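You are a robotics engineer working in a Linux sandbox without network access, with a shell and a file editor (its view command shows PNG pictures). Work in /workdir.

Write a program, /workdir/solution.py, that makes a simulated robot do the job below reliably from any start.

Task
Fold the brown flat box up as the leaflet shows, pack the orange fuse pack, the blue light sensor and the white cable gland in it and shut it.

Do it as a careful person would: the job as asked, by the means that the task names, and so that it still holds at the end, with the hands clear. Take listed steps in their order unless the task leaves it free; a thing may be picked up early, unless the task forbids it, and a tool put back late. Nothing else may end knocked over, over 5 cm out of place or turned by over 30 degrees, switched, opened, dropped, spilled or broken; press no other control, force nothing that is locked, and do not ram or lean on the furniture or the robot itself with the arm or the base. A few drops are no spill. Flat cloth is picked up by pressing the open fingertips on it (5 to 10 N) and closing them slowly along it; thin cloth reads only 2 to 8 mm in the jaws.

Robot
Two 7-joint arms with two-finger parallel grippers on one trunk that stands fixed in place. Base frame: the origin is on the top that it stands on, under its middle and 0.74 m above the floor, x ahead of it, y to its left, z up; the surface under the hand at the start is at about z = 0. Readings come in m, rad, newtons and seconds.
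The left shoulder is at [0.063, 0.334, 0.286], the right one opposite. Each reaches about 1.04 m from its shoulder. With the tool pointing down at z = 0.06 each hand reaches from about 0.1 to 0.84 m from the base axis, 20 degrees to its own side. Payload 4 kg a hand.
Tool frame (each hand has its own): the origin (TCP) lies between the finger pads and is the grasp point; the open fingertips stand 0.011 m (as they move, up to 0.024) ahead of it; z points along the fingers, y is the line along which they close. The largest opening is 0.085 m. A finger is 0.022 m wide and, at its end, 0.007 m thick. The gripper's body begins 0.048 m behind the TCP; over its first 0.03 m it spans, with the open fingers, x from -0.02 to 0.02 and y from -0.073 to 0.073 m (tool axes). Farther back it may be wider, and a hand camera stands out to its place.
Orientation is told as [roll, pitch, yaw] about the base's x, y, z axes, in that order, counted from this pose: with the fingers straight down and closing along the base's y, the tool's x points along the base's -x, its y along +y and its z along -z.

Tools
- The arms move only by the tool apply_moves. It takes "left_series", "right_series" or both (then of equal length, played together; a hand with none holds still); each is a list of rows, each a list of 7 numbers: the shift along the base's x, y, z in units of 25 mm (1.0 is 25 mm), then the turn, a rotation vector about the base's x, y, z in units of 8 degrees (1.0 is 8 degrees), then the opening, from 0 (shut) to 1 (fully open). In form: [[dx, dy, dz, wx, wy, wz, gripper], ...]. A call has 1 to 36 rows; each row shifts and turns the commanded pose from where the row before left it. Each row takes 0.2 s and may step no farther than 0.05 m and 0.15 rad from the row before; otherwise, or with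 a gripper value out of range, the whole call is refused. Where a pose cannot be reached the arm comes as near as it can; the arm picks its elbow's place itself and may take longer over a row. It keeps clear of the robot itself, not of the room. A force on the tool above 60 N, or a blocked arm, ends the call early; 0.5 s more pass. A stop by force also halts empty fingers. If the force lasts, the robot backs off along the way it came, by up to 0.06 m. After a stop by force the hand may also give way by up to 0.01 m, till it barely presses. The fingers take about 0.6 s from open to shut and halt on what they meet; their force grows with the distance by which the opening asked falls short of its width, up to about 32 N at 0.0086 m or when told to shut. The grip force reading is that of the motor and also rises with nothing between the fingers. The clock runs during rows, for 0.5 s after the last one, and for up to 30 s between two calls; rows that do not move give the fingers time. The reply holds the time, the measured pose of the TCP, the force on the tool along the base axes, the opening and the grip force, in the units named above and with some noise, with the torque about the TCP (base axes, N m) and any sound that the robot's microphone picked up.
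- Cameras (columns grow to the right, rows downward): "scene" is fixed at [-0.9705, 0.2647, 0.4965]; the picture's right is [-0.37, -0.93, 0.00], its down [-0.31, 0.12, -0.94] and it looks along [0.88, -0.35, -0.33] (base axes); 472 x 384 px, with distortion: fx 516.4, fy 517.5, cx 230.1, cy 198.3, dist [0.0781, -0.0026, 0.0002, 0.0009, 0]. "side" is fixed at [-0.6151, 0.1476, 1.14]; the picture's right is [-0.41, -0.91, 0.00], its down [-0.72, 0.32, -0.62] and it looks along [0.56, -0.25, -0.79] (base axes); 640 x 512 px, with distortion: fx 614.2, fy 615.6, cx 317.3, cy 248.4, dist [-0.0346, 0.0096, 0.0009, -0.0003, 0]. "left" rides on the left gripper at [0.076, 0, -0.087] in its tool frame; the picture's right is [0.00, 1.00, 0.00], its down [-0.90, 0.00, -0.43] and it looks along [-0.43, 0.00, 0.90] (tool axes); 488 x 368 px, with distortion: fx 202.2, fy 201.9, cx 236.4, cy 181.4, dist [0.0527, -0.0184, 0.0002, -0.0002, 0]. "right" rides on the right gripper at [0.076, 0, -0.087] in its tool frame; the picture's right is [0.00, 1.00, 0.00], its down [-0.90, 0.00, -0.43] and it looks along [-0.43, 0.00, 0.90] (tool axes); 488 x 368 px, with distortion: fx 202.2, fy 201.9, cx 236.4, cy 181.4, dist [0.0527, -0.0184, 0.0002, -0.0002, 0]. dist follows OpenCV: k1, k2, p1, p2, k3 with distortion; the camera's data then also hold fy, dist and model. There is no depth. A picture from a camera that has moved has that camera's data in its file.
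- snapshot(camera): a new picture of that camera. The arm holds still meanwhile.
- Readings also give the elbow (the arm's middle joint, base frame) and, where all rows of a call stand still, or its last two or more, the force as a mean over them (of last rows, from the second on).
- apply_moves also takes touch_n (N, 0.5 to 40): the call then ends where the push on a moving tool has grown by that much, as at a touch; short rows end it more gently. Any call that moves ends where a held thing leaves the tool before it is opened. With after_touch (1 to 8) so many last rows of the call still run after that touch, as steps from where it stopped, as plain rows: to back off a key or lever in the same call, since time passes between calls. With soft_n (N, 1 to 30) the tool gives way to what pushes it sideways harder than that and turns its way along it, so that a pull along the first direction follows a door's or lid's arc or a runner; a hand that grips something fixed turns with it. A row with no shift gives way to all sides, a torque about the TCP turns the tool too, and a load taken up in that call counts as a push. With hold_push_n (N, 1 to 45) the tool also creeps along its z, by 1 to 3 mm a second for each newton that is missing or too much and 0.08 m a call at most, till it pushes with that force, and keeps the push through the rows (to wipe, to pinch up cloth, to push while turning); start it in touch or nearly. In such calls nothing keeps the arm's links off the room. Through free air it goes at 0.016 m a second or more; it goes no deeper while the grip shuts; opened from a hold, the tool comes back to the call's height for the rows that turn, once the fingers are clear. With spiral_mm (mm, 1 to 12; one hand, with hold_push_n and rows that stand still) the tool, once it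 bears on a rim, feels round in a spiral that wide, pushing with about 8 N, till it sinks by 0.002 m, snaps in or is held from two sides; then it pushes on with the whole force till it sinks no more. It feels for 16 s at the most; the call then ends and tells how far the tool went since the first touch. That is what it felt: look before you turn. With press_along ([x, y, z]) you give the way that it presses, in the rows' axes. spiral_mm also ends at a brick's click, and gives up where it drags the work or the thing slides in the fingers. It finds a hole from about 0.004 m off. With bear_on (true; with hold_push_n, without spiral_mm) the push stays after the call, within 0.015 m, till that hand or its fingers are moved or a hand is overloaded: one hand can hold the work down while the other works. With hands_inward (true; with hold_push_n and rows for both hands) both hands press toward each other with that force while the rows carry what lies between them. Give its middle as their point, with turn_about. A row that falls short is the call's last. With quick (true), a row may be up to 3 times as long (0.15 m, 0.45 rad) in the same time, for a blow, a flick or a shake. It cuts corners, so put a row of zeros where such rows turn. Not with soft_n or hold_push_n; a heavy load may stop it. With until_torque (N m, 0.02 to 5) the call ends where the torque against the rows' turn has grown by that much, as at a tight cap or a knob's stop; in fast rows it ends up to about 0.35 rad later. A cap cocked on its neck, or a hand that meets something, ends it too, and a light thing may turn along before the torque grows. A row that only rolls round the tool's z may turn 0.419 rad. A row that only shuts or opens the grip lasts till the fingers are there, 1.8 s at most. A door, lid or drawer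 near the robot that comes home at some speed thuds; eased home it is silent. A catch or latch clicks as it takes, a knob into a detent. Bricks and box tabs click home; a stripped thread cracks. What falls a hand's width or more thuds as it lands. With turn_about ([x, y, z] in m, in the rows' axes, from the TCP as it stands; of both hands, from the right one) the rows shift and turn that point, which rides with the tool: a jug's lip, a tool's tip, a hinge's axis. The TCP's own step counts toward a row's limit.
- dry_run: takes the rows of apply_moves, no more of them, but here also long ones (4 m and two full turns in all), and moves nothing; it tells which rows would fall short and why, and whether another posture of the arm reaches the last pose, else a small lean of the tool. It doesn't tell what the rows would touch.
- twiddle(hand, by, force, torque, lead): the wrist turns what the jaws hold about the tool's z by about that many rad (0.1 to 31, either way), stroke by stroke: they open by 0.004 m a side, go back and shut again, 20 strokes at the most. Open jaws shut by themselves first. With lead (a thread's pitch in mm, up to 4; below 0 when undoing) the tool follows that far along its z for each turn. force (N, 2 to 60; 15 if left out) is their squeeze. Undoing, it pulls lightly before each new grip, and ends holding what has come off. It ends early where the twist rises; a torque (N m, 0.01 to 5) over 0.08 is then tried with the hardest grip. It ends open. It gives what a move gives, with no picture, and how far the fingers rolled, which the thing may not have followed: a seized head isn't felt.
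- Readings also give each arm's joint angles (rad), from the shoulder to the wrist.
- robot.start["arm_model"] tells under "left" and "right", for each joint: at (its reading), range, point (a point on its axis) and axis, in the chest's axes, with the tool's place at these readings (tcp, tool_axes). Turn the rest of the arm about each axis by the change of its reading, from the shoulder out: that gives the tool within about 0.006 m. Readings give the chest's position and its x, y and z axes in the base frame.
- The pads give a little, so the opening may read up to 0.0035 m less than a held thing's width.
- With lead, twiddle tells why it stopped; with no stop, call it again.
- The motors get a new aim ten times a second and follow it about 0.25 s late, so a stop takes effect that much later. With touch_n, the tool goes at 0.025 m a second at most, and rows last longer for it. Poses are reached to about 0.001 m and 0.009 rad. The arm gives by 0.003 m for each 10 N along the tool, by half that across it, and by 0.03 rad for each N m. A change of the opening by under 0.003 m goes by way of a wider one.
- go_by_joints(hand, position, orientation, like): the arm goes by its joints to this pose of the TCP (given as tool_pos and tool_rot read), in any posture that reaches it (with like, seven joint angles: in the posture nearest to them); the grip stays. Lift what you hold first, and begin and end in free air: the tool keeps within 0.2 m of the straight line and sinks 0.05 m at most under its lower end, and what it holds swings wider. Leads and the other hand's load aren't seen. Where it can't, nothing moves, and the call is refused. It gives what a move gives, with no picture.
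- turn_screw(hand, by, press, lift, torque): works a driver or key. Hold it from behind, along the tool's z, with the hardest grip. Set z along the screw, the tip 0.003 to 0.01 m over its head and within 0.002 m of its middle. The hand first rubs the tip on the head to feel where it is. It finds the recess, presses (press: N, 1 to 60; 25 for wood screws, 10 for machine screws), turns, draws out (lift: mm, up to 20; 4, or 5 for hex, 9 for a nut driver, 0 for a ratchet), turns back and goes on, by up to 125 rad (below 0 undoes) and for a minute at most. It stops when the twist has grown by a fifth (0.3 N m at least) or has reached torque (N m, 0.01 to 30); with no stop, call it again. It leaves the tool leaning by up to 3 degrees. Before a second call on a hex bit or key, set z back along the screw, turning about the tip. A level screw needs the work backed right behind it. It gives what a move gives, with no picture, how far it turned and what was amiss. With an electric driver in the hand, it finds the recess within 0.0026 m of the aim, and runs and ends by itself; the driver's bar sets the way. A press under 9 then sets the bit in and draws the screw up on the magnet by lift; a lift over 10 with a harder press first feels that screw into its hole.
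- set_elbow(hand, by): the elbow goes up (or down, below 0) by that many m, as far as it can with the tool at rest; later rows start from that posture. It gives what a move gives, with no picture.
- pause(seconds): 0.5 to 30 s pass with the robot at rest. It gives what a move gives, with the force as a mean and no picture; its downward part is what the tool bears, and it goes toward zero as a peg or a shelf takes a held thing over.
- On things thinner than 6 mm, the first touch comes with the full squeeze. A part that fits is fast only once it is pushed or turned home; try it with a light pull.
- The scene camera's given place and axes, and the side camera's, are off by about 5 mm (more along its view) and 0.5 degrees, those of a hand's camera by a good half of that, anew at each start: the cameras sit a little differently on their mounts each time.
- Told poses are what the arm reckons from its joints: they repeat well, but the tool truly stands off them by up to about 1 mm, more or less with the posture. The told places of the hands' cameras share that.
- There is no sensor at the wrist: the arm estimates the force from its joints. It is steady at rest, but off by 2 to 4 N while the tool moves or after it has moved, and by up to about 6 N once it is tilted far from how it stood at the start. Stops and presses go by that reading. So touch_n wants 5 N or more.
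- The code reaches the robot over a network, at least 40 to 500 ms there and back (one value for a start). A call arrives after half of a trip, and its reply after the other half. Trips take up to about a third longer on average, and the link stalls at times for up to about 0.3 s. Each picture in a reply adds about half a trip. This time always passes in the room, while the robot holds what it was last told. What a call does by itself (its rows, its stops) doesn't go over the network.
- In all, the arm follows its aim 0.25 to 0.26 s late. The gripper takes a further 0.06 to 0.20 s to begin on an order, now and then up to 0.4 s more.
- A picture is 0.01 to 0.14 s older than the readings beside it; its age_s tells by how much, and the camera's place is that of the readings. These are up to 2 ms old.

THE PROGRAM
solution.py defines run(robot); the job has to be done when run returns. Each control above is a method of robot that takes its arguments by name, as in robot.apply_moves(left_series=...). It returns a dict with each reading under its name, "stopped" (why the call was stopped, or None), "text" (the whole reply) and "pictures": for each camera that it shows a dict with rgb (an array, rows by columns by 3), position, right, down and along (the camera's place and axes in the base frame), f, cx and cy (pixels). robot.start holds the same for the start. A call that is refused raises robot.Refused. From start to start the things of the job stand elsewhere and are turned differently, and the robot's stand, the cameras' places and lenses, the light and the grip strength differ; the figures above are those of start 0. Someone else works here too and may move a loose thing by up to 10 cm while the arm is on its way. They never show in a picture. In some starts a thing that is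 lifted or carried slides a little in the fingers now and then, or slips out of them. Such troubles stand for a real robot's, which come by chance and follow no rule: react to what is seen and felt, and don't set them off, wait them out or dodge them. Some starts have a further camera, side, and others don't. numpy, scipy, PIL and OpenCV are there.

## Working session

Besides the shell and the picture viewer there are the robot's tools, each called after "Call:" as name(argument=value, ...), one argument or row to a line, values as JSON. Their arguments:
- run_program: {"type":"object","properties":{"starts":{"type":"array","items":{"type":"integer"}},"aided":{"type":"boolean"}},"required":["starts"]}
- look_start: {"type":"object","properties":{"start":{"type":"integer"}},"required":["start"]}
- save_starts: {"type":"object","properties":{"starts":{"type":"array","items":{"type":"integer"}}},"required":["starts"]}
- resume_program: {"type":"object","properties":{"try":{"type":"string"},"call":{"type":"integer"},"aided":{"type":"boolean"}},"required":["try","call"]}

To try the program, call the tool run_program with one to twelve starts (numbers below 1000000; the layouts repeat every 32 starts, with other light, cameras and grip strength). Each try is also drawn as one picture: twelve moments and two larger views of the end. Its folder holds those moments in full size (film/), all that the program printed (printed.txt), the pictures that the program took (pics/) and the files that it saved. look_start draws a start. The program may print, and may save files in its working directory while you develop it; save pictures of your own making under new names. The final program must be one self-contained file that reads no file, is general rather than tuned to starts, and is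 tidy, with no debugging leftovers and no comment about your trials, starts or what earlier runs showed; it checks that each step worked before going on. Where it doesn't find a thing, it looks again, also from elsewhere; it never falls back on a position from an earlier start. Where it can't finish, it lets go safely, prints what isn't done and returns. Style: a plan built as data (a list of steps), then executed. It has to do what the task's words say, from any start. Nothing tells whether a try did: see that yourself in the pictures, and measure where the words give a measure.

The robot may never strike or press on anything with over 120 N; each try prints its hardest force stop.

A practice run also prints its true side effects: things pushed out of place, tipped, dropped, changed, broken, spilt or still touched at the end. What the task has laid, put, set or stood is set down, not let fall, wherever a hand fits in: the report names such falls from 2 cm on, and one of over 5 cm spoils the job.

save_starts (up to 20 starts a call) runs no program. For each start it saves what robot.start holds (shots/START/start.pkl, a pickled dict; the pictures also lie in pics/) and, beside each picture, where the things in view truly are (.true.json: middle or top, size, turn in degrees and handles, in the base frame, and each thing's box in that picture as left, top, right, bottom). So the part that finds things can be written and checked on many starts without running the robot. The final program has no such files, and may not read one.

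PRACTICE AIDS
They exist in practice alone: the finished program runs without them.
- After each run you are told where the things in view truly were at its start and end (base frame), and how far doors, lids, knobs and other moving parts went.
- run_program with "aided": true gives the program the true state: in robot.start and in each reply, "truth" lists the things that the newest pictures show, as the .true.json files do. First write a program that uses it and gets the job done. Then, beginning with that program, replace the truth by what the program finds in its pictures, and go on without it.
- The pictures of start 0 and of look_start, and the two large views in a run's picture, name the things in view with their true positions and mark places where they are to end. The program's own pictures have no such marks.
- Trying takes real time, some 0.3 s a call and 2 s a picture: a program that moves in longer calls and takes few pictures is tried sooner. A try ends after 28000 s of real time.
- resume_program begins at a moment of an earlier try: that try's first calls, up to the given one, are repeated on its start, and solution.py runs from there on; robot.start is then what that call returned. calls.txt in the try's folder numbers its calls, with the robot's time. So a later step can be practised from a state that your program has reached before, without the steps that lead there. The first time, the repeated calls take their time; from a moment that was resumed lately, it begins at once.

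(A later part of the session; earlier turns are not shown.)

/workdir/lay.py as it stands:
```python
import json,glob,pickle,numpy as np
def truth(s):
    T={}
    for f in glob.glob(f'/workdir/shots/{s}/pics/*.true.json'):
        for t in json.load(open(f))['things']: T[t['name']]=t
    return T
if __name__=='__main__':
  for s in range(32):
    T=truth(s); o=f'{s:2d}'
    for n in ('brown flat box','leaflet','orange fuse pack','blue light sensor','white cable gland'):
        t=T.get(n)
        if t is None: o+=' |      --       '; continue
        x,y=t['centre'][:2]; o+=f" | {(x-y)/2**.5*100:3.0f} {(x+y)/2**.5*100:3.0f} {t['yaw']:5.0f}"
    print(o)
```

```bash
cd /workdir && sed -n 80,260p runs/071_start149/log.txt | cut -c1-170 | grep -vE "go_by|snaps" | head -130; ls runs/071_start149
```

```text
  fit True n97 sh0.98 d0.5 moved [0.3 0.4 0.1] err [-0.4  0.2  0.2]
   #63 t135 apply  l[-30.9  16.1 117.5] w0 F[ 0.  1. -0.]
   #64 t136 apply  l[-30.8  16.7  73. ] w0 F[ 1.  1. -1.]
   #65 t140 apply  l[-30.9  16.5  16.7] w0 F[-0.  1. -2.]
   #66 t141 apply  l[-31.1  16.7   2.8] w0 F[ 1. -1.  3.]
   #67 t142 apply  l[-31.1  16.7   2.8] w0 F[ 0. -1.  6.]
   #68 t143 apply  l[-31.1  16.7   2.7] w0 F[1. 0. 8.]
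   #69 t147 apply  l[-121.5  -29.2   -1.7] w0 F[ 0.  0. -0.] X=371 Y=66 yaw=176 tilt=3
   #70 t149 apply  l[-122.5  -27.4  118.1] w0 F[0. 1. 1.] tilt=0
  fit True n66 sh0.99 d1.2 moved [-22.6  -6.1  -2.2] err [-0.1  2.7  0.1]
  bring ease 1.00 box [214. 311. 176.] [('l', 135, 0.12, 'z', [0.0, 0.0, -1.0], 'x', [0.0, 1.0, 0.0])]
  fit True n83 sh0.98 d1.0 moved [-0.2 -3.4 -0.1] err [-0.3 -0.7 -0. ]
   #74 t153 apply  l[-59.5   4.3 118. ] w0 F[1. 0. 0.]
   #75 t154 apply  l[-59.3   4.6  73. ] w0 F[ 1.  0. -0.]
   #76 t157 apply  l[-59.8   4.2  16.4] w0 F[ 1.  1. -0.]
   #77 t159 apply  l[-60.    4.3   1.5] w0 F[ 1. -0.  1.] tilt=4
   #78 t160 apply  l[-58.4   3.3  -1.7] w0 F[ 0. -0.  1.] tilt=11
   #79 t160 apply  l[-57.3   4.   -4.7] w0 F[1. 1. 1.] X=373 tilt=18
   #80 t161 apply  l[-57.3   3.9  -7.5] w0 F[0. 1. 0.] tilt=23
   #81 t162 apply  l[-54.1   3.7 -11.9] w0 F[0. 1. 0.] X=377 tilt=31
   #82 t163 apply  l[-39.2   4.6 -15.2] w0 F[ 1.  1. -0.] X=392 yaw=178 tilt=38
   #83 t164 apply  l[-309.8  -39.4  -19.2] w0 F[-1.  0. -1.] !! heard: thud X=724 Y=167 yaw=13 tilt=139
   #84 t165 apply  l[-275.   311.2  -22. ] w0 F[-1.  0. -0.] X=846 Y=33 yaw=45 tilt=180
>> fold the sides up: the hand finds nothing firm to press on
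   #85 t168 apply  l[-274.8  311.4  125.4] w0 F[-1. -0.  0.]
  hinges {'ls': (137, 0.2), 'rs': (142, 0.1)} lead 142
  hinges {'ls': (137, 0.2), 'rs': (142, 0.1)} lead 142
  fit False n0 sh0.00 d45.0 moved [0. 0. 0.] err [-475.3   32.3  131. ]
  bring ease 1.00 box [216. 308. 176.] [('l', 85, 0.01, 'z', [0.0, 0.0, -1.0], 'x', [-0.0, -1.0, 0.0])]
  hinges {'ls': (135, 0.2), 'rs': (137, 0.1)} lead 114
  hinges {'ls': (124, 0.2), 'rs': (142, 0.1)} lead 1146
  fit False n28 sh0.10 d4.2 moved [  50.  -141.3  -43.3] err [-425.3 -109.    87.7]
  bring ease 1.00 box [216. 308. 176.] [('r', 22, 0.03, 'z', [0.0, 0.0, -1.0], 'x', [0.0, 1.0, 0.0])]
  hinges {'ls': (135, 0.2), 'rs': (137, 0.1)} lead 146
  hinges {'ls': (142, 0.2), 'rs': (140, 0.1)} lead 1207
  fit False n17 sh0.03 d5.9 moved [  95.4 -111.7  -35.9] err [-379.9  -79.5   95. ]
  check False
>> fold the sides up: not yet as it should be
  bring ease 0.98 box [216. 308. 176.] [('l', 6, 0.1, 'z', [0.0, 0.21, -0.98], 'x', [-1.0, 0.0, 0.0]), ('r', 0, 0.02, 'z', [0.0, 0.0, -1.0], 'x', [1.0, 0.0, 0.0])]
  fit False n0 sh0.00 d45.0 moved [0. 0. 0.] err [-475.3   32.3  131. ]
  bring ease 1.00 box [216. 308. 176.] [('l', 103, 0.01, 'z', [0.0, 0.0, -1.0], 'x', [0.9, -0.5, 0.0])]
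  fit False n0 sh0.00 d45.0 moved [0. 0. 0.] err [-475.3   32.3  131. ]
  fit False n12 sh0.02 d8.5 moved [ 147.9 -126.5  -41.2] err [-327.3  -94.3   89.8]
  fit False n45 sh0.06 d3.2 moved [ 34.7 266.6   6.4] err [-440.6  298.9  137.4]
  fit False n0 sh0.00 d45.0 moved [-150.    0.    0.] err [-625.3   32.3  131. ]
  fit False n14 sh0.04 d19.1 moved [-328.6  -68.7  -41.7] err [-803.9  -36.5   89.3]
  fit False n0 sh0.00 d45.0 moved [-150.  150.    0.] err [-625.3  182.3  131. ]
  fit False n0 sh0.00 d45.0 moved [150.   0.   0.] err [-325.3   32.3  131. ]
  fit False n5 sh0.01 d18.5 moved [ 131.5 -156.2    7.8] err [-343.8 -124.   138.7]
  fit False n1 sh0.00 d44.5 moved [148.3 155.1   0.3] err [-327.   187.4  131.3]
  bring ease 1.00 box [216. 308. 176.] [('r', 22, 0.02, 'z', [0.0, 0.0, -1.0], 'x', [-0.9, 0.5, 0.0])]
  fit False n1 sh0.00 d39.8 moved [14.3 -1.8 -3.2] err [-461.    30.5  127.8]
  fit False n30 sh0.03 d6.4 moved [  73.4 -113.4  -35.7] err [-401.9  -81.2   95.3]
  fit False n2 sh0.00 d40.1 moved [ 24.2 150.3   4.8] err [-451.1  182.6  135.8]
  fit False n0 sh0.00 d45.0 moved [-150.    0.    0.] err [-625.3   32.3  131. ]
  fit False n14 sh0.03 d21.5 moved [-331.5  -65.4  -41.4] err [-806.7  -33.1   89.6]
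  fit False n0 sh0.00 d45.0 moved [-150.  150.    0.] err [-625.3  182.3  131. ]
  fit False n10 sh0.01 d35.3 moved [166.1  -8.6 -16.1] err [-309.1   23.6  114.9]
  fit False n18 sh0.02 d11.0 moved [  98.5 -134.2  -20.1] err [-376.7 -101.9  110.9]
  fit False n12 sh0.01 d14.8 moved [113.  160.7   0.4] err [-362.3  193.   131.4]
>> fold the sides up: the box cannot be made out
  hinges {'ls': (94, 0.2), 'rs': (142, 0.1)} lead 298
  hinges {'ls': (104, 0.2), 'rs': (124, 0.1)} lead 417
  fit False n39 sh0.14 d6.1 moved [ 177.5 -117.2   41.3] err [-297.8  -84.9  172.3]
  bring ease 1.00 box [216. 308. 176.] [('r', 49, 0.0, 'z', [0.0, 0.0, -1.0], 'x', [-0.9, 0.5, 0.0])]
  hinges {'ls': (140, 0.2), 'rs': (135, 0.1)} lead 76
  hinges {'ls': (137, 0.2), 'rs': (133, 0.1)} lead 150
  fit False n42 sh0.09 d29.4 moved [151.5 -96.3  46.7] err [-323.7  -64.1  177.6]
  bring ease 1.00 box [216. 308. 176.] [('l', 40, 0.01, 'z', [0.0, 0.0, -1.0], 'x', [0.9, -0.5, 0.0])]
  hinges {'ls': (99, 0.2), 'rs': (142, 0.1)} lead 326
  hinges {'ls': (142, 0.2), 'rs': (135, 0.1)} lead 225
  fit False n58 sh0.12 d3.3 moved [ 173.4 -122.1   45.8] err [-301.9  -89.8  176.8]
  check False
>> fold the sides up: not yet as it should be
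  bring ease 1.00 box [216. 308. 176.] [('r', 15, 0.02, 'z', [0.71, 0.0, -0.71], 'x', [0.0, -1.0, 0.0])]
   #115 t267 apply  r[-322.5  369.6   82. ] w36 F[-1.  0.  2.]
  fit False n0 sh0.00 d45.0 moved [0. 0. 0.] err [-475.3   32.3  131. ]
  bring ease 1.00 box [216. 308. 176.] [('l', 103, 0.0, 'z', [0.0, 0.0, -1.0], 'x', [0.9, -0.5, 0.0])]
   #119 t269 apply  r[-323.   370.1   81.3] w0 F[-1.  0.  1.]
  fit False n12 sh0.02 d9.7 moved [ 141.1 -151.   -34.8] err [-334.2 -118.7   96.2]
  fit False n13 sh0.03 d8.5 moved [ 148.6 -126.4  -41. ] err [-326.7  -94.2   89.9]
  fit False n75 sh0.12 d8.9 moved [ 20.1 303.5  -2.5] err [-455.2  335.7  128.5]
  fit False n0 sh0.00 d45.0 moved [-150.    0.    0.] err [-625.3   32.3  131. ]
  fit False n0 sh0.00 d45.0 moved [-150. -150.    0.] err [-625.3 -117.7  131. ]
  fit False n0 sh0.00 d45.0 moved [-150.  150.    0.] err [-625.3  182.3  131. ]
  fit False n1 sh0.00 d39.8 moved [162.2  -1.4  -2.8] err [-313.1   30.8  128.2]
  fit False n20 sh0.04 d8.8 moved [178.7 -94.  -42. ] err [-296.6  -61.8   89. ]
  fit False n58 sh0.09 d2.4 moved [ 36.6 265.5   7. ] err [-438.7  297.8  138. ]
  bring ease 1.00 box [216. 308. 176.] [('r', 13, 0.02, 'z', [0.0, 0.0, -1.0], 'x', [-0.5, 0.9, 0.0])]
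  fit False n39 sh0.05 d4.3 moved [ 78.2 -93.4 -40.4] err [-397.1  -61.1   90.6]
  fit False n39 sh0.05 d4.3 moved [ 78.2 -93.4 -40.4] err [-397.1  -61.1   90.6]
  fit False n60 sh0.08 d2.5 moved [ 36.3 266.4   6.9] err [-439.   298.6  137.9]
  fit False n14 sh0.05 d29.4 moved [-317.3  140.8  -44.8] err [-792.6  173.1   86.2]
  fit False n0 sh0.00 d45.0 moved [-150. -150.    0.] err [-625.3 -117.7  131. ]
  fit False n0 sh0.00 d45.0 moved [-150.  150.    0.] err [-625.3  182.3  131. ]
  fit False n39 sh0.05 d4.3 moved [ 78.2 -93.4 -40.4] err [-397.1  -61.1   90.6]
  fit False n17 sh0.02 d5.7 moved [ 102.3 -137.2  -19.8] err [-372.9 -105.   111.2]
  fit False n60 sh0.08 d2.4 moved [ 36.2 266.4   6.9] err [-439.   298.7  137.9]
>> fold the sides up: the box cannot be made out
  hinges {'ls': (142, 0.2), 'rs': (140, 0.1)} lead 35
  hinges {'ls': (130, 0.2), 'rs': (142, 0.1)} lead 36
  fit False n18 sh0.04 d6.4 moved [132.1 -63.5 -22. ] err [-343.2  -31.2  108.9]
  bring ease 1.00 box [216. 308. 176.] [('r', 40, 0.0, 'z', [0.0, 0.0, -1.0], 'x', [-0.5, 0.9, 0.0])]
  hinges {'ls': (135, 0.2), 'rs': (140, 0.1)} lead 209
  hinges {'ls': (133, 0.2), 'rs': (140, 0.1)} lead 38
  fit False n29 sh0.06 d6.3 moved [ 138.1 -112.8   11. ] err [-337.2  -80.6  142. ]
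  bring ease 1.00 box [216. 308. 176.] [('l', 40, 0.01, 'z', [0.0, 0.0, -1.0], 'x', [0.9, -0.5, 0.0])]
  hinges {'ls': (142, 0.2), 'rs': (142, 0.1)} lead 69
  hinges {'ls': (130, 0.2), 'rs': (142, 0.1)} lead 92
  fit False n31 sh0.05 d6.3 moved [ 135.6 -111.6    9.6] err [-339.7  -79.4  140.6]
  check False
>> fold the sides up: not yet as it should be
  bring ease 1.00 box [216. 308. 176.] [('r', 5, 0.03, 'z', [-0.65, 0.0, -0.76], 'x', [0.0, 1.0, 0.0])]
   #137 t341 apply  r[-299.1  343.2   87.8] w36 F[ 0. -2.  1.]
  fit False n6 sh0.06 d38.5 moved [ 9.3 -2.7 -5.7] err [-466.    29.6  125.2]
  bring ease 1.00 box [216. 308. 176.] [('l', 103, 0.01, 'z', [0.0, 0.0, -1.0], 'x', [0.9, -0.5, 0.0])]
   #141 t344 apply  r[-298.7  342.7   87. ] w0 F[ 0. -3.  1.]
  fit False n0 sh0.00 d45.0 moved [0. 0. 0.] err [-475.3   32.3  131. ]
  fit False n0 sh0.00 d45.0 moved [   0. -150.    0.] err [-475.3 -117.7  131. ]
  fit False n38 sh0.06 d11.2 moved [ 12.9 299.2  -5.8] err [-462.4  331.5  125.2]
  fit False n0 sh0.00 d45.0 moved [-150.    0.    0.] err [-625.3   32.3  131. ]
calls.txt
film
film.png
log.txt
main_copy.py
pics
printed.txt
solution.py
st
views.pkl
```

View /workdir/runs/071_start149/film.png

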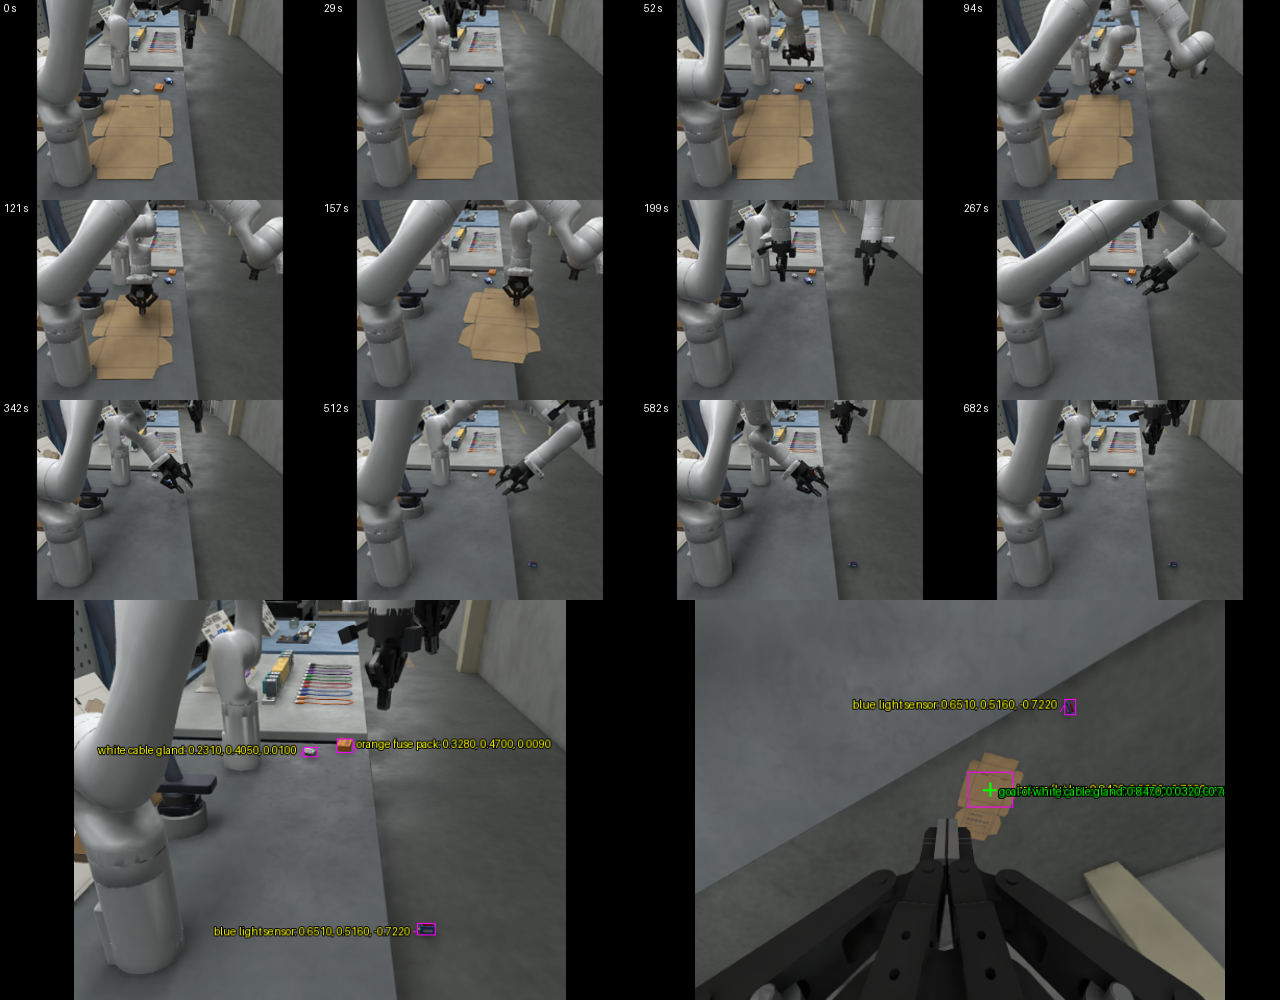

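```bash
cd /workdir && cat src/4_planner.py
```

```text
# ---------------------------------------------------------------- planning

class Room:
    """What stands round the arms: the robot's own posts, the leaflet, and the pegboard behind the bench."""
    WAYS = unit(np.vstack([grid((-1, 0, 1), (-1, 0, 1), (0,))[[0, 1, 2, 3, 5, 6, 7, 8]], Z,
                           [(x, y, z) for x in (-300, 0, 300) for y, z in ((-265, 152.5), (265, 40.5), (0, 300))]]))
    EXTENT = (LEAFLET @ WAYS.T).max(0)

    def __init__(self):
        self.leaflet = self.bench = None
        self.doubt = 40.0
        self.dead_ends = []

    def to_posts(self, points):
        gaps = []
        for start, end, radius in POSTS:
            along = np.clip((points - start) @ (end - start) / norm(end - start) ** 2, 0, 1)
            gaps.append(norm(points - start - along[..., None] * (end - start)) - radius)
        return np.minimum.reduce(gaps)

    def to_furniture(self, points):
        gaps = np.full(points.shape[:-1], 999.0)
        if self.leaflet is not None:
            gaps = (to_local(self.leaflet, points) @ self.WAYS.T - self.EXTENT).max(-1)
        if self.bench is not None:
            gaps = np.minimum(gaps, BENCH_HALF[1] + 10 - to_local(self.bench, points)[..., 1])
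        return gaps - self.doubt

    def gap(self, balls):
        return (np.minimum(self.to_posts(balls.centres) - 6, self.to_furniture(balls.centres)) - balls.radii).min(-1)

    def inside(self, points):
        """How far points are within the edges of the bench."""
        return (BENCH_HALF - np.abs(to_local(self.bench, points)[..., :2])).min(-1)

    def ease(self, hand, q, opening):
        """How far postures are from all limits and obstacles: 0 at one, 1 or more when well clear."""
        balls = body_balls(hand, q, opening)
        upper = SHOULDER[hand] + (balls.centres[..., -5:-4, :] - SHOULDER[hand]) * np.linspace(0.15, 0.8, 3)[:, None]
        own = norm(balls.centres[..., :-10, None, :] - upper[..., None, :, :]) - balls.radii[:-10, None]
        return np.minimum.reduce([
            (np.minimum(q - JOINT_LOW, JOINT_HIGH - q).min(-1) - 0.05) / 0.25, (q[..., 3] - 0.3) / 0.5,
            (np.abs(q[..., 5]) - 0.1) / 0.25, self.gap(balls) / 35, (own.min((-1, -2)) - 85) / 35,
            *[norm(q - end) / 0.4 - 1 for arm, end in self.dead_ends if arm == hand]])

    def rough_ease(self, role, hand, places):
        """A quick guess at the ease of each of a role's styles (columns) at many places (rows)."""
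        wrists = to_world(places, role.wrists.reshape(-1, 3)).reshape(len(places), *role.wrists.shape)
        reach = norm(wrists - SHOULDER[hand])
        bend = np.arccos(np.clip((reach ** 2 - UPPER_ARM ** 2 - FOREARM ** 2) / (2 * UPPER_ARM * FOREARM), -1, 1))
        ease = np.minimum((JOINT_HIGH[3] - 0.05 - bend) / 0.25, (bend - 0.3) / 0.5).min(-1) * (hand in role.hands)
        i, j = np.nonzero(ease > 0)
        if len(i):
            wrists, ahead = wrists[i, j], role.axes[j, :, :, 2] @ spin(-places[i, 2])
            arms = []
            for swing in (-50, 0, 50):
                elbows = elbow_for(hand, wrists, swing)
                bend = np.arccos(np.clip((unit(wrists - elbows) * ahead).sum(-1), -1, 1))
                centres, radii = arm_balls(hand, elbows, wrists)
                gap = self.gap(Balls(centres[..., 3::2, :], radii[3::2]))
                arms.append(np.minimum((JOINT_HIGH[5] - 0.05 - bend) / 0.25, gap / 35).min(-1))
            palms = Balls(to_world(places[i], role.bulk.centres[j]), role.bulk.radii)
            ease[i, j] = np.minimum.reduce([ease[i, j], np.max(arms, 0), self.gap(palms) / 35])
        return np.minimum(ease, 1)


class Style(NamedTuple):
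    """One way of holding the hand for a motion: gives the pose for the motion's coordinates."""
    pose: Callable
    cost: float = 0.0


class Role:
    """A hand's share of a step: the styles that keep it off the card and the bench, tried at key coordinates."""

    def __init__(self, styles, keys, card=(), touching=6, margin=0.0):
        self.keys, self.hands, card = keys, HANDS, dots(card, margin)
        kept = []
        for style in styles:
            poses = [style.pose(*key) for key in keys]
            balls = [hand_balls(pose.opening) for pose in poses]
            palms = np.array([pose.point + b[:, :3] @ pose.axes.T for pose, b in zip(poses, balls)])
            radii = balls[0][:, 3]
            if (Balls(palms[:, touching:], radii[touching:]).gap(card).min() > -1
                    and (palms[:, 6:, 2] - radii[6:]).min() > 2):
                kept.append((style, [p.point for p in poses], [p.axes for p in poses], palms))
        if not kept:
            raise Trouble("no room for the hand")
        self.styles, *arrays = zip(*kept)
        self.points, self.axes, palms = (np.array(column) for column in arrays)
        self.openings = [pose.opening for pose in poses]
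        self.costs = np.array([style.cost for style in self.styles])
        self.wrists = self.points - WRIST_TO_TCP * self.axes[..., 2]
        self.palms = Balls(palms.reshape(len(kept), -1, 3), np.tile(radii, len(keys)))
        big = np.tile(np.isin(np.arange(len(radii)), (0, 8, 9, 13, 15, 18, 20)), len(keys))
        self.bulk = Balls(self.palms.centres[:, big], self.palms.radii[big])


@cache
def hands_ease(first, second):
    """For each pair of two roles' styles, how well the hands keep clear of each other."""
    return np.array([(second.bulk.gap(Balls(centres, first.bulk.radii)) - 4) / 30 for centres in first.bulk.centres])


class Trial(NamedTuple):
    """A role played by one hand in one style, from the posture q on."""
    hand: str
    role: Role
    style: Style
    q: np.ndarray
    swept: Balls
    ease: float
    cost: float


class Choice(NamedTuple):
    trials: tuple
    ease: float
    worth: float


def trials(room, role, hand, place, q_now, loose):
    """The best ways for a hand to play a role, found by following the arm through the keys."""
    rough = room.rough_ease(role, hand, place[None])[0]
    best = [i for i in np.argsort(role.costs - rough) if rough[i] > 0][:48]
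    if not best:
        return []
    way, swing, flip = grid(best, np.arange(-75, 76, 25), (1, -1)).T
    way = way.astype(int)
    points, axes = to_world(place, role.points)[way], spin(place[2]) @ role.axes[way]
    first = q = postures(hand, points[:, 0], axes[:, 0], swing, flip)
    ease, swept = np.ones(len(q)), []
    cost = role.costs[way] + np.abs(swing) / 600 + norm(q - q_now) / 60
    for k, opening in enumerate(role.openings):
        for share in (1 / 4, 1 / 3, 1 / 2, 1, 1) if k else (0,):
            q = follow(hand, q, points[:, k], axes[:, k], share)
            ease = np.minimum(ease, room.ease(hand, q, opening))
        swept.append(body_balls(hand, q, opening))
        ok = ease > 0
        if not ok.any():
            return []
        way, first, q, ease, cost, points, axes = (a[ok] for a in (way, first, q, ease, cost, points, axes))
        swept = [Balls(balls.centres[ok], balls.radii) for balls in swept]
    swept = joined(swept)
    cost = cost + 0.3 * (swept.gap(loose) < 0)
    found = []
    for i in np.argsort(cost - ease):
        if sum(trial.style is role.styles[way[i]] for trial in found) < 4:
            found.append(Trial(hand, role, role.styles[way[i]], first[i], Balls(swept.centres[i], swept.radii),
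                               ease[i], cost[i]))
    return found


def choose(room, roles, place, joints, loose, hands=HANDS):
    """The hands, styles and postures that play one or two roles best at a place, or None."""
    options = []
    for order in itertools.permutations(hands, len(roles)):
        columns = [trials(room, role, hand, place, joints[hand], loose) for role, hand in zip(roles, order)]
        for team in itertools.product(*columns):
            ease = min(trial.ease for trial in team)
            options.append(Choice(team, ease, ease - sum(trial.cost for trial in team)))
    best = None
    for option in sorted(options, key=lambda option: -option.worth):
        if best and option.worth <= best.worth:
            break
        ease = option.ease
        if len(roles) == 2:
            a, b = option.trials
            if hands_ease(*roles)[a.role.styles.index(a.style), b.role.styles.index(b.style)] <= 0:
                continue
            ease = min(ease, (a.swept.gap(b.swept) - 4) / 30)
        if ease > 0 and (not best or option.worth - option.ease + ease > best.worth):
            best = Choice(option.trials, ease, option.worth - option.ease + ease)
    return best


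def rough_worth(room, roles, places):
    """A quick guess at how well one or two roles can be played at many places; -inf where not at all."""
    best = np.full(len(places), -np.inf)
    for order in itertools.permutations(HANDS, len(roles)):
        rows, tables = np.arange(len(places)), []
        for role, hand in zip(roles, order):
            table = room.rough_ease(role, hand, places[rows]) if len(rows) else np.zeros((0, len(role.styles)))
            ok = table.max(1) > 0
            rows, tables = rows[ok], [t[ok] for t in tables + [table]]
        ease, cost = tables[0], roles[0].costs
        if len(roles) == 2:
            ease = np.minimum(np.minimum(ease[:, :, None], tables[1][:, None]), hands_ease(*roles))
            cost = cost[:, None] + roles[1].costs
        worth = np.where(ease > 0, ease - cost, -np.inf).reshape(len(rows), cost.size).max(1)
        best[rows] = np.maximum(best[rows], worth)
    return best


class Airspace:
    """Where one arm may travel, among the room, the card and other bodies."""

    def __init__(self, room, hand, opening, card, bodies):
        self.room, self.hand, self.opening, self.bodies = room, hand, opening, bodies
        self.card = cKDTree(card)
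        self.random = np.random.default_rng()

    def freedom(self, q):
        balls = body_balls(self.hand, q, self.opening)
        near = self.card.query(balls.centres, distance_upper_bound=100)[0]
        low = (np.minimum(near - 15, balls.centres[..., 2] - 60) - balls.radii).min(-1)
        return np.minimum.reduce([low, self.room.gap(balls) - 5, balls.gap(self.bodies) - 15])

    def fit_for_a_stop(self, q):
        """Which postures are free and easy, with the fingers pointing downward."""
        _, _, tcp, axes, _ = links(self.hand, q)
        fit = (axes[:, 2, 2] < -0.4) & (tcp[:, 2] < 750) & (self.room.ease(self.hand, q, self.opening) > 0)
        if fit.any():
            fit[fit] = self.freedom(q[fit]) > 8
        return fit

    def postures_near(self, q):
        q = q + self.random.normal(size=q.shape) * self.random.choice([0.12, 0.25, 0.5, 0.9], (len(q), 1))
        return q[self.fit_for_a_stop(q)]

    def free(self, ends, a, b):
        """Whether straight joint moves are free; near the given ends they may be as tight as those are."""
        q = a[..., None, :] + (b - a)[..., None, :] * np.linspace(0, 1, 12 + int(6 * norm(b - a).max()))[:, None]
        least = (self.freedom(ends) - 2 + 25 * norm(q[..., None, :] - ends)).min(-1)
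        return (self.freedom(q) > np.minimum(0, least)).all(-1)

    def grow(self, tree, targets, free):
        """Lengthens a tree's paths, each target drawing the nearest of them some way toward itself."""
        tips = np.array([path[-1] for path in tree])
        nearest = cdist(targets, tips).argmin(1)
        ends = tips[nearest] + (targets - tips[nearest]) * self.random.choice([0.3, 0.6, 1, 1], (len(targets), 1))
        fit = np.nonzero(self.fit_for_a_stop(ends))[0][:160]
        if len(fit):
            tree += [tree[nearest[i]] + [ends[i]] for i in fit[free(tips[nearest[fit]], ends[fit])]]
        return np.array([path[-1] for path in tree]), np.array([norm(np.diff(path, axis=0)).sum() for path in tree])

    def route(self, start, goal, rounds=8):
        """Postures that lead from one posture to another by straight joint moves, or None."""
        free = partial(self.free, np.array([start, goal]))
        if free(start, goal):
            return [goal]
        out, back = [[start]], [[goal]]
        seeds = start + (goal - start) * self.random.uniform(-0.2, 1.2, (1200, 1)).clip(0, 1)
        for k in range(rounds):
            targets = self.postures_near(seeds)
            if not len(targets):
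                continue
            (a, to_a), (b, to_b) = (self.grow(tree, targets, free) for tree in (out, back))
            length = to_a[:, None] + (1.5 + 2 * k) * cdist(a, b) + to_b
            i, j = np.unravel_index(np.argsort(length, None)[:160], length.shape)
            for n in np.nonzero(free(a[i], b[j]))[0][:1]:
                path, route = np.array(out[i[n]] + back[j[n]][::-1]), []
                while len(path) > 1:
                    path = path[1 + np.nonzero(free(path[0], path[1:]))[0].max(initial=0):]
                    route.append(path[0])
                return route
            seeds = self.random.choice(np.vstack([a, b, targets]), 1200)
        return None

    def way_out(self, start, work):
        """A route to the nearest posture that is well clear of some work, or None."""
        q = self.postures_near(np.tile(start, (3000, 1)))
        q = q[body_balls(self.hand, q, self.opening).gap(work) > 45]
        if not len(q):
            return None
        q = q[np.argsort(norm(q - start))[:240]]
        q = q[np.argsort(~self.free(start[None], start, q), kind="stable")]
        return next(filter(None, (self.route(start, goal, 2) for goal in q[::1 + len(q) // 8])), None)
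```

```bash
cd /workdir && cat devjob.py; cat fake.py; cat d69.py; cat d41.py
```

```text
import sys,os,time,pickle,glob,builtins,traceback,shutil
import main; from main import *
np.set_printoptions(precision=1,suppress=True,linewidth=250)
ST=np.array([[1,-1],[1,1]])/2**.5
def st(p): return np.r_[ST@p[:2],wrap(p[2])].round()
def pl(t): return np.array([1000*t['centre'][0],1000*t['centre'][1],t['yaw']])
def df(a,b): e=a-b; e[2]=wrap(e[2]); return e
ALIAS={'lid flap':'flap','left lid wing':'left wing','right lid wing':'right wing','':'box'}
SHORT={n:''.join(w[0] for w in n.split()) if ' ' in n else n for n in PANELS}
LOG=None
def log(*a):
    global LOG
    if LOG is None: LOG=open('log.txt','w')
    builtins.print(*a,file=LOG,flush=True)
class Tap:
    """passes calls on, logs them, keeps the truth"""
    def __init__(s,r):
        s.r=r; s.start=r.start; s.Refused=r.Refused; s.n=0; s.T={}; s.fresh=set(); s.job=None; s.was={}; s.note(r.start); s.clock=0
    def note(s,o):
        t=o.get('truth') or []
        if isinstance(t,dict): t=t.get('things',t)
        s.fresh=set()
        for x in t:
            n=x['name'].replace('brown flat box','').strip(); n=ALIAS.get(n,n); s.T[n]=x; s.fresh.add(n)
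    def angles(s): return {n:s.T[n]['now'] for n in PANELS if n in s.T and 'now' in s.T[n]}
    def __getattr__(s,name):
        def f(**k):
            s.n+=1
            try: o=getattr(s.r,name)(**k)
            except s.Refused as e: log(f'   #{s.n} {name} REFUSED',e,{a:np.round(b,3).tolist() if a in('like','position','orientation') else '' for a,b in k.items()},{h:q.round(3).tolist() for h,q in s.job.arms.joints().items()}); raise
            s.note(o); j=s.job; s.clock=o.get('clock',s.clock)
            line=f'   #{s.n} t{s.clock:.0f} {name[:5]} '+k.get('camera','')
            box=pl(s.T['box']) if 'box' in s.T else j.place if j.place is not None else ORIGIN
            if name!='snapshot':
                j.arms.readings=o
                for h in HANDS:
                    F=spin(-box[2])@j.arms.force(h)
                    if h+'_series' in k or k.get('hand')==h: line+=f" {h[0]}{to_local(box,tip_of(j.arms.pose(h)))} w{j.arms.pose(h).opening:.0f} F{F.round()}"
                    elif norm(F)>8: line+=f' ({h[0]}F{F.round()})'
                odd=[l for l in o['text'].split('\n') if not l.startswith(('left_','right_','chest','clock','stops so far')) and 'joints allow' not in l]
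                if odd: line+=' !! '+' | '.join(odd)[:230]
            now=s.angles()
            if 'box' in s.T: now.update(X=box[0],Y=box[1],yaw=box[2],tilt=s.T['box']['tilt'])
            for n,a in now.items():
                if abs(a-s.was.get(n,0))>1.5: line+=f' {SHORT.get(n,n)}={a:.0f}'; s.was[n]=a
            log(line); return o
        return f
ROOMS=pickle.load(open('/workdir/rooms.pkl','rb'))
MH=main.measure_hinges
class DevJob(Job):
    cheat=()
    def view(s,name,picture=None):
        n=0 if picture else s.robot.n+1
        picture=picture or s.robot.snapshot(camera=name)['pictures'][name]
        r=s.arms.readings
        s.record.append(dict(call=n,name=name,picture={k:v for k,v in picture.items() if k!='rgb'},readings={k:v for k,v in r.items() if k not in('pictures','truth','text')},
            carrying=s.arms.carrying,truth=dict(s.robot.T),fresh=s.robot.fresh,angles=dict(s.angles),place=s.place,step=s.step,why=sys._getframe(1).f_code.co_name+'<'+sys._getframe(2).f_code.co_name+'<'+sys._getframe(3).f_code.co_name+'<'+sys._getframe(4).f_code.co_name))
        pickle.dump(s.record,open('views.pkl','wb'))
        return super().view(name,picture)
    def note_furniture(s,views):
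        super().note_furniture(views); R=ROOMS[s.layout]
        log('  leaflet err',None if s.room.leaflet is None else df(s.room.leaflet,R['leaflet']),'bench err',None if s.room.bench is None else df(s.room.bench,R['bench']))
    def note_parts(s,views,names,within=np.inf):
        was=dict(s.parts); seen=super().note_parts(views,names,within); T=s.robot.T
        for n in seen:
            if s.parts[n] is was.get(n): continue
            if n in T: e=df(s.parts[n],pl(T[n])); e[2]=wrap(2*e[2])/2; log('  part',n,'err',e,'doubt',round(seen[n],1))
            else: log('  part',n,s.parts[n],'moved',None if n not in was else round(norm((was[n]-s.parts[n])[:2])),'doubt',round(seen[n],1))
        return seen
    def survey(s):
        super().survey()
        log('  survey err',df(s.place,ROOMS[s.layout]['box']),'mounts',{n:c.mount for n,c in s.cameras.items()})
    def believe(s,fit):
        was=s.place; ok=super().believe(fit)
        log(f'  fit {ok} n{fit.found} sh{fit.share:.2f} d{fit.doubt:.1f} moved',df(fit.place,was),*(['err',df(fit.place,pl(s.robot.T['box']))] if 'box' in s.robot.T else []))
        return ok
    def check(s,folds):
        def spy(*a):
            m,lead=MH(*a); t=s.robot.angles(); log('  hinges',{SHORT[n]:(round(float(m[n])),t.get(n)) for n in m},'lead',round(lead)); return m,lead
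        main.measure_hinges=spy
        ok=super().check(folds); log('  check',ok)
        return ok
    def bring(s,c,*a):
        log(f'  bring ease {c.ease:.2f} box {st(s.place)}',[(t.hand[0],t.role.styles.index(t.style),round(float(t.cost),2),'z',(t.role.axes[t.role.styles.index(t.style),0,:,2]).round(2).tolist(),'x',(t.role.axes[t.role.styles.index(t.style),0,:,0]).round(1).tolist()) for t in c.trials])
        ok=super().bring(c,*a)
        if not ok: log('  BRING FAILED')
        return ok
def go(robot,cheat=('box','parts','room'),resume=None,steps=None):
    shutil.copy('/workdir/main.py','main_copy.py'); os.makedirs('st',exist_ok=True); t0=time.time()
    def say(*a): log('>>',*a); builtins.print(*a)
    main.print=say
    tap=Tap(robot); layout=int(os.getcwd().split('start')[-1].split('_')[0])%32
    if resume:
        if isinstance(resume,dict): resume=resume[int(os.getcwd().split('start')[-1].split('_')[0])]
        S=pickle.load(open(f'/workdir/runs/{resume[0]}/st/{resume[1]}.pkl','rb'))
        job=DevJob.__new__(DevJob); job.__dict__.update(S['job']); job.robot=tap; tap.n=resume[1]; tap.T={**S['T'],**tap.T}
        job.arms=Arms.__new__(Arms); job.arms.clicks=0; job.arms.__dict__.update(S['arms']); job.room.__dict__.setdefault('dead_ends',[]); job.__dict__.setdefault('packed',set()); job.arms.__dict__.setdefault('holder',None); job.arms.robot=tap; k=S['k']
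    else: job=DevJob(tap); k=0
    tap.job=job; job.cheat=cheat if tap.T else (); job.layout=layout; job.record=[]; job.step='survey'
    try:
        if not resume: job.survey()
        while k<(len(PLAN) if steps is None else steps):
            pickle.dump(dict(job={a:b for a,b in job.__dict__.items() if a not in('robot','arms','record')},arms={a:b for a,b in job.arms.__dict__.items() if a!='robot'},T=tap.T,k=k),open(f'st/{tap.n}.pkl','wb'))
            job.step=PLAN[k].name; log(f'== {k} {job.step} call {tap.n} t{tap.clock:.0f} wall {time.time()-t0:.0f}')
            if not carry_out(job,PLAN[k:]): say('GAVE UP at',job.step); break
            k+=1
    except Trouble as t: say('TROUBLE',t)
    except Exception: say('CRASH',traceback.format_exc())
    log(f'== end {k} call {tap.n} t{tap.clock:.0f} wall {time.time()-t0:.0f}')
"""kinematic stand-in for the robot: tests the planner on all layouts"""
import sys,time,pickle,traceback
import main; from main import *
from lay import truth
np.set_printoptions(precision=0,suppress=True,linewidth=200)
ST=np.array([[1,-1],[1,1]])/2**.5
def st(p): return np.r_[ST@p[:2],wrap(p[2])]
def pl(t): return np.array([1000*t['centre'][0],1000*t['centre'][1],t['yaw']])
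class Fake:
    class Refused(Exception): pass
    def __init__(s,n):
        s.start=pickle.load(open(f'shots/{n}/start.pkl','rb')); s.q={h:np.array(s.start[h+'_joint angles']) for h in HANDS}
        s.w={h:85. for h in HANDS}; s.cmd={h:links(h,s.q[h])[2:4] for h in HANDS}; s.t=0; s.held=0; s.worst={}; s.job=None
        s.start={**s.start,**s.read()}
    def read(s):
        r={'stopped':None,'text':'','clock':s.t}
        for h in HANDS:
            p,R=s.cmd[h]; r.update({h+'_tool_pos':p/1000,h+'_tool_rot':Rotation.from_matrix(R@TOOL_DOWN).as_euler('xyz'),h+'_gripper_width':max(s.w[h],s.held)/1000,h+'_wrist_force':[0,0,0],h+'_joint angles':s.q[h]})
        return r
    def watch(s,h):
        b=body_balls(h,s.q[h],s.w[h]); o=OTHER[h]
        for k,v in (('joint',100*np.minimum(s.q[h]-JOINT_LOW,JOINT_HIGH-s.q[h]).min()),('room',s.job.room.gap(b)+s.job.room.doubt),('arms',b.gap(body_balls(o,s.q[o],s.w[o])))):
            s.worst[k]=round(min(s.worst.get(k,99),v))
    def apply_moves(s,**k):
        for h in HANDS:
            for row in k.get(h+'_series',[]):
                assert norm(np.array(row[:3]))<=2 and norm(np.array(row[3:6]))*8<=8.59
                p,R=s.cmd[h]; s.cmd[h]=p+25*np.array(row[:3]),cv2.Rodrigues(np.radians(8*np.array(row[3:6])))[0]@R; s.w[h]=85*row[6]
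                for _ in range(2): s.q[h]=follow(h,s.q[h],*s.cmd[h],1)
            s.watch(h)
        s.t+=0.8+0.2*len(next(v for v in k.values() if isinstance(v,list))); return s.read()
    def pause(s,seconds): s.t+=seconds+.3; return s.read()
    def go_by_joints(s,hand,position,orientation,like):
        s.t+=1.5+np.abs(s.q[hand]-like).max(); s.q[hand]=np.array(like); s.cmd[hand]=links(hand,s.q[hand])[2:4]; s.watch(hand); return s.read()
Worker.press=lambda s,n:None
ROOMS=pickle.load(open('rooms.pkl','rb'))
class FJob(Job):
    def view(s,*a): return None
    def glance(s,h): s.robot.t+=.5*len(h); return True
    def note_parts(s,v,names,*a): return {n:1 for n in names}
    def check(s,folds):
        if s.acted: s.angles={**s.angles,**{n:a[1] for n,a in folds.items()}}
        ok,s.acted=s.acted,False; return ok
    acted=False
    def survey(s):
        R=ROOMS[s.n]; s.robot.job=s; s.place=R['box']; s.room.leaflet=R['leaflet']; s.room.bench=R['bench']; s.parts=dict(R['parts']); s.room.doubt=12
    def shift_part(s,name,target,boxed=False):
        s.robot.held=PARTS[name].size[1]; a=s.parts[name]; h=super().shift_part(name,target,boxed); s.robot.held=0; s.arms.readings=s.robot.read()
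        if not boxed: s.say('   park',name,st(a),st(s.parts[name]),h); s.count['park']+=1
        return h
    def begin(s,roles,path=()):
        w=super().begin(roles,path); c=s.last
        if len(path): s.count['slide']+=1
        else: s.acted=True
        s.say('   ', 'slide to '+str(st(path[-1])) if len(path) else 'at '+str(st(s.place)),f'ease {c.ease:.2f}',[(t.hand[0],t.role.styles.index(t.style),round(t.cost,2)) for t in c.trials]); 
        if not len(path): s.count['ease']=round(min(s.count['ease'],c.ease),2)
        return w
    def bring(s,c,*a):
        s.last=c; ok=super().bring(c,*a); s.arms.clicks=2
        if not ok: s.count['nobring']=s.count.get('nobring',0)+1; s.say('    no way')
        return ok
def trial(n,verbose):
    r=Fake(n); job=FJob(r); job.n=n; job.count=dict(park=0,slide=0,ease=1); job.say=(lambda *a:print(*a,flush=True)) if verbose else lambda *a:None
    main.print=job.say; job.survey(); steps=list(PLAN); t0=time.time()
    while steps:
        job.say(steps[0].name,f't={r.t:.0f} cpu={time.time()-t0:.0f}')
        if not carry_out(job,steps): break
        steps.pop(0)
    print(n,'OK' if not steps else 'FAIL '+steps[0].name,job.count,r.worst,f't={r.t:.0f} cpu={time.time()-t0:.0f}',flush=True)
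if __name__=='__main__':
    v=sys.argv[1]=='-v'
    for n in sys.argv[1+v:]:
        try: trial(int(n),v)
        except Exception: print(n,'CRASH',traceback.format_exc())
from fake import *
r=Fake(5); job=FJob(r); job.n=5; job.count=dict(park=0,slide=0,ease=1); job.say=print; main.print=print; job.survey()
job.parts={'orange fuse pack':np.array([412.,-39,-150]),'blue light sensor':np.array([440.,-158,-134]),'white cable gland':np.array([441.,-267,-93])}
for p in ([10,155,8],[25,90,9],[37,34,9],[45,-20,9],[60,-80,9]):
  job.place=np.array(p,float)
  t=time.time(); dem=[s.demand(job) for s in PLAN[:6]]
  places,w=job.stations(dem); print(p,len(places),round(time.time()-t,1))
  for k in range(6):
    if not len(places): break
    t=time.time(); there=job.choose(dem[0][0],places[0]); sl=job.choose([sliding(job,places[0])],job.place)
    print('  ',places[0],there and round(there.ease,2),sl and (round(sl.ease,2),round(sl.trials[0].cost,2),sl.trials[0].hand),round(time.time()-t,1))
    places = places[apart(places, places[0]) > 45]
import pickle,main,time
from main import *
np.set_printoptions(precision=2,suppress=True,linewidth=200)
S=pickle.load(open('runs/066_start41/st/396.pkl','rb'))
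job=Job.__new__(Job); job.__dict__.update(S['job']); job.arms=Arms.__new__(Arms); job.arms.__dict__.update(S['arms'])
job.parts['blue light sensor']=np.array([775,-424,-100.])
def bring(c,*a):
    t=c.trials[0]; print(c.ease,c.worth,t.hand,t.role.keys,t.style.pose(0)); return False
job.bring=bring
t=time.time(); job.park('blue light sensor',dots(())); print(time.time()-t)
```

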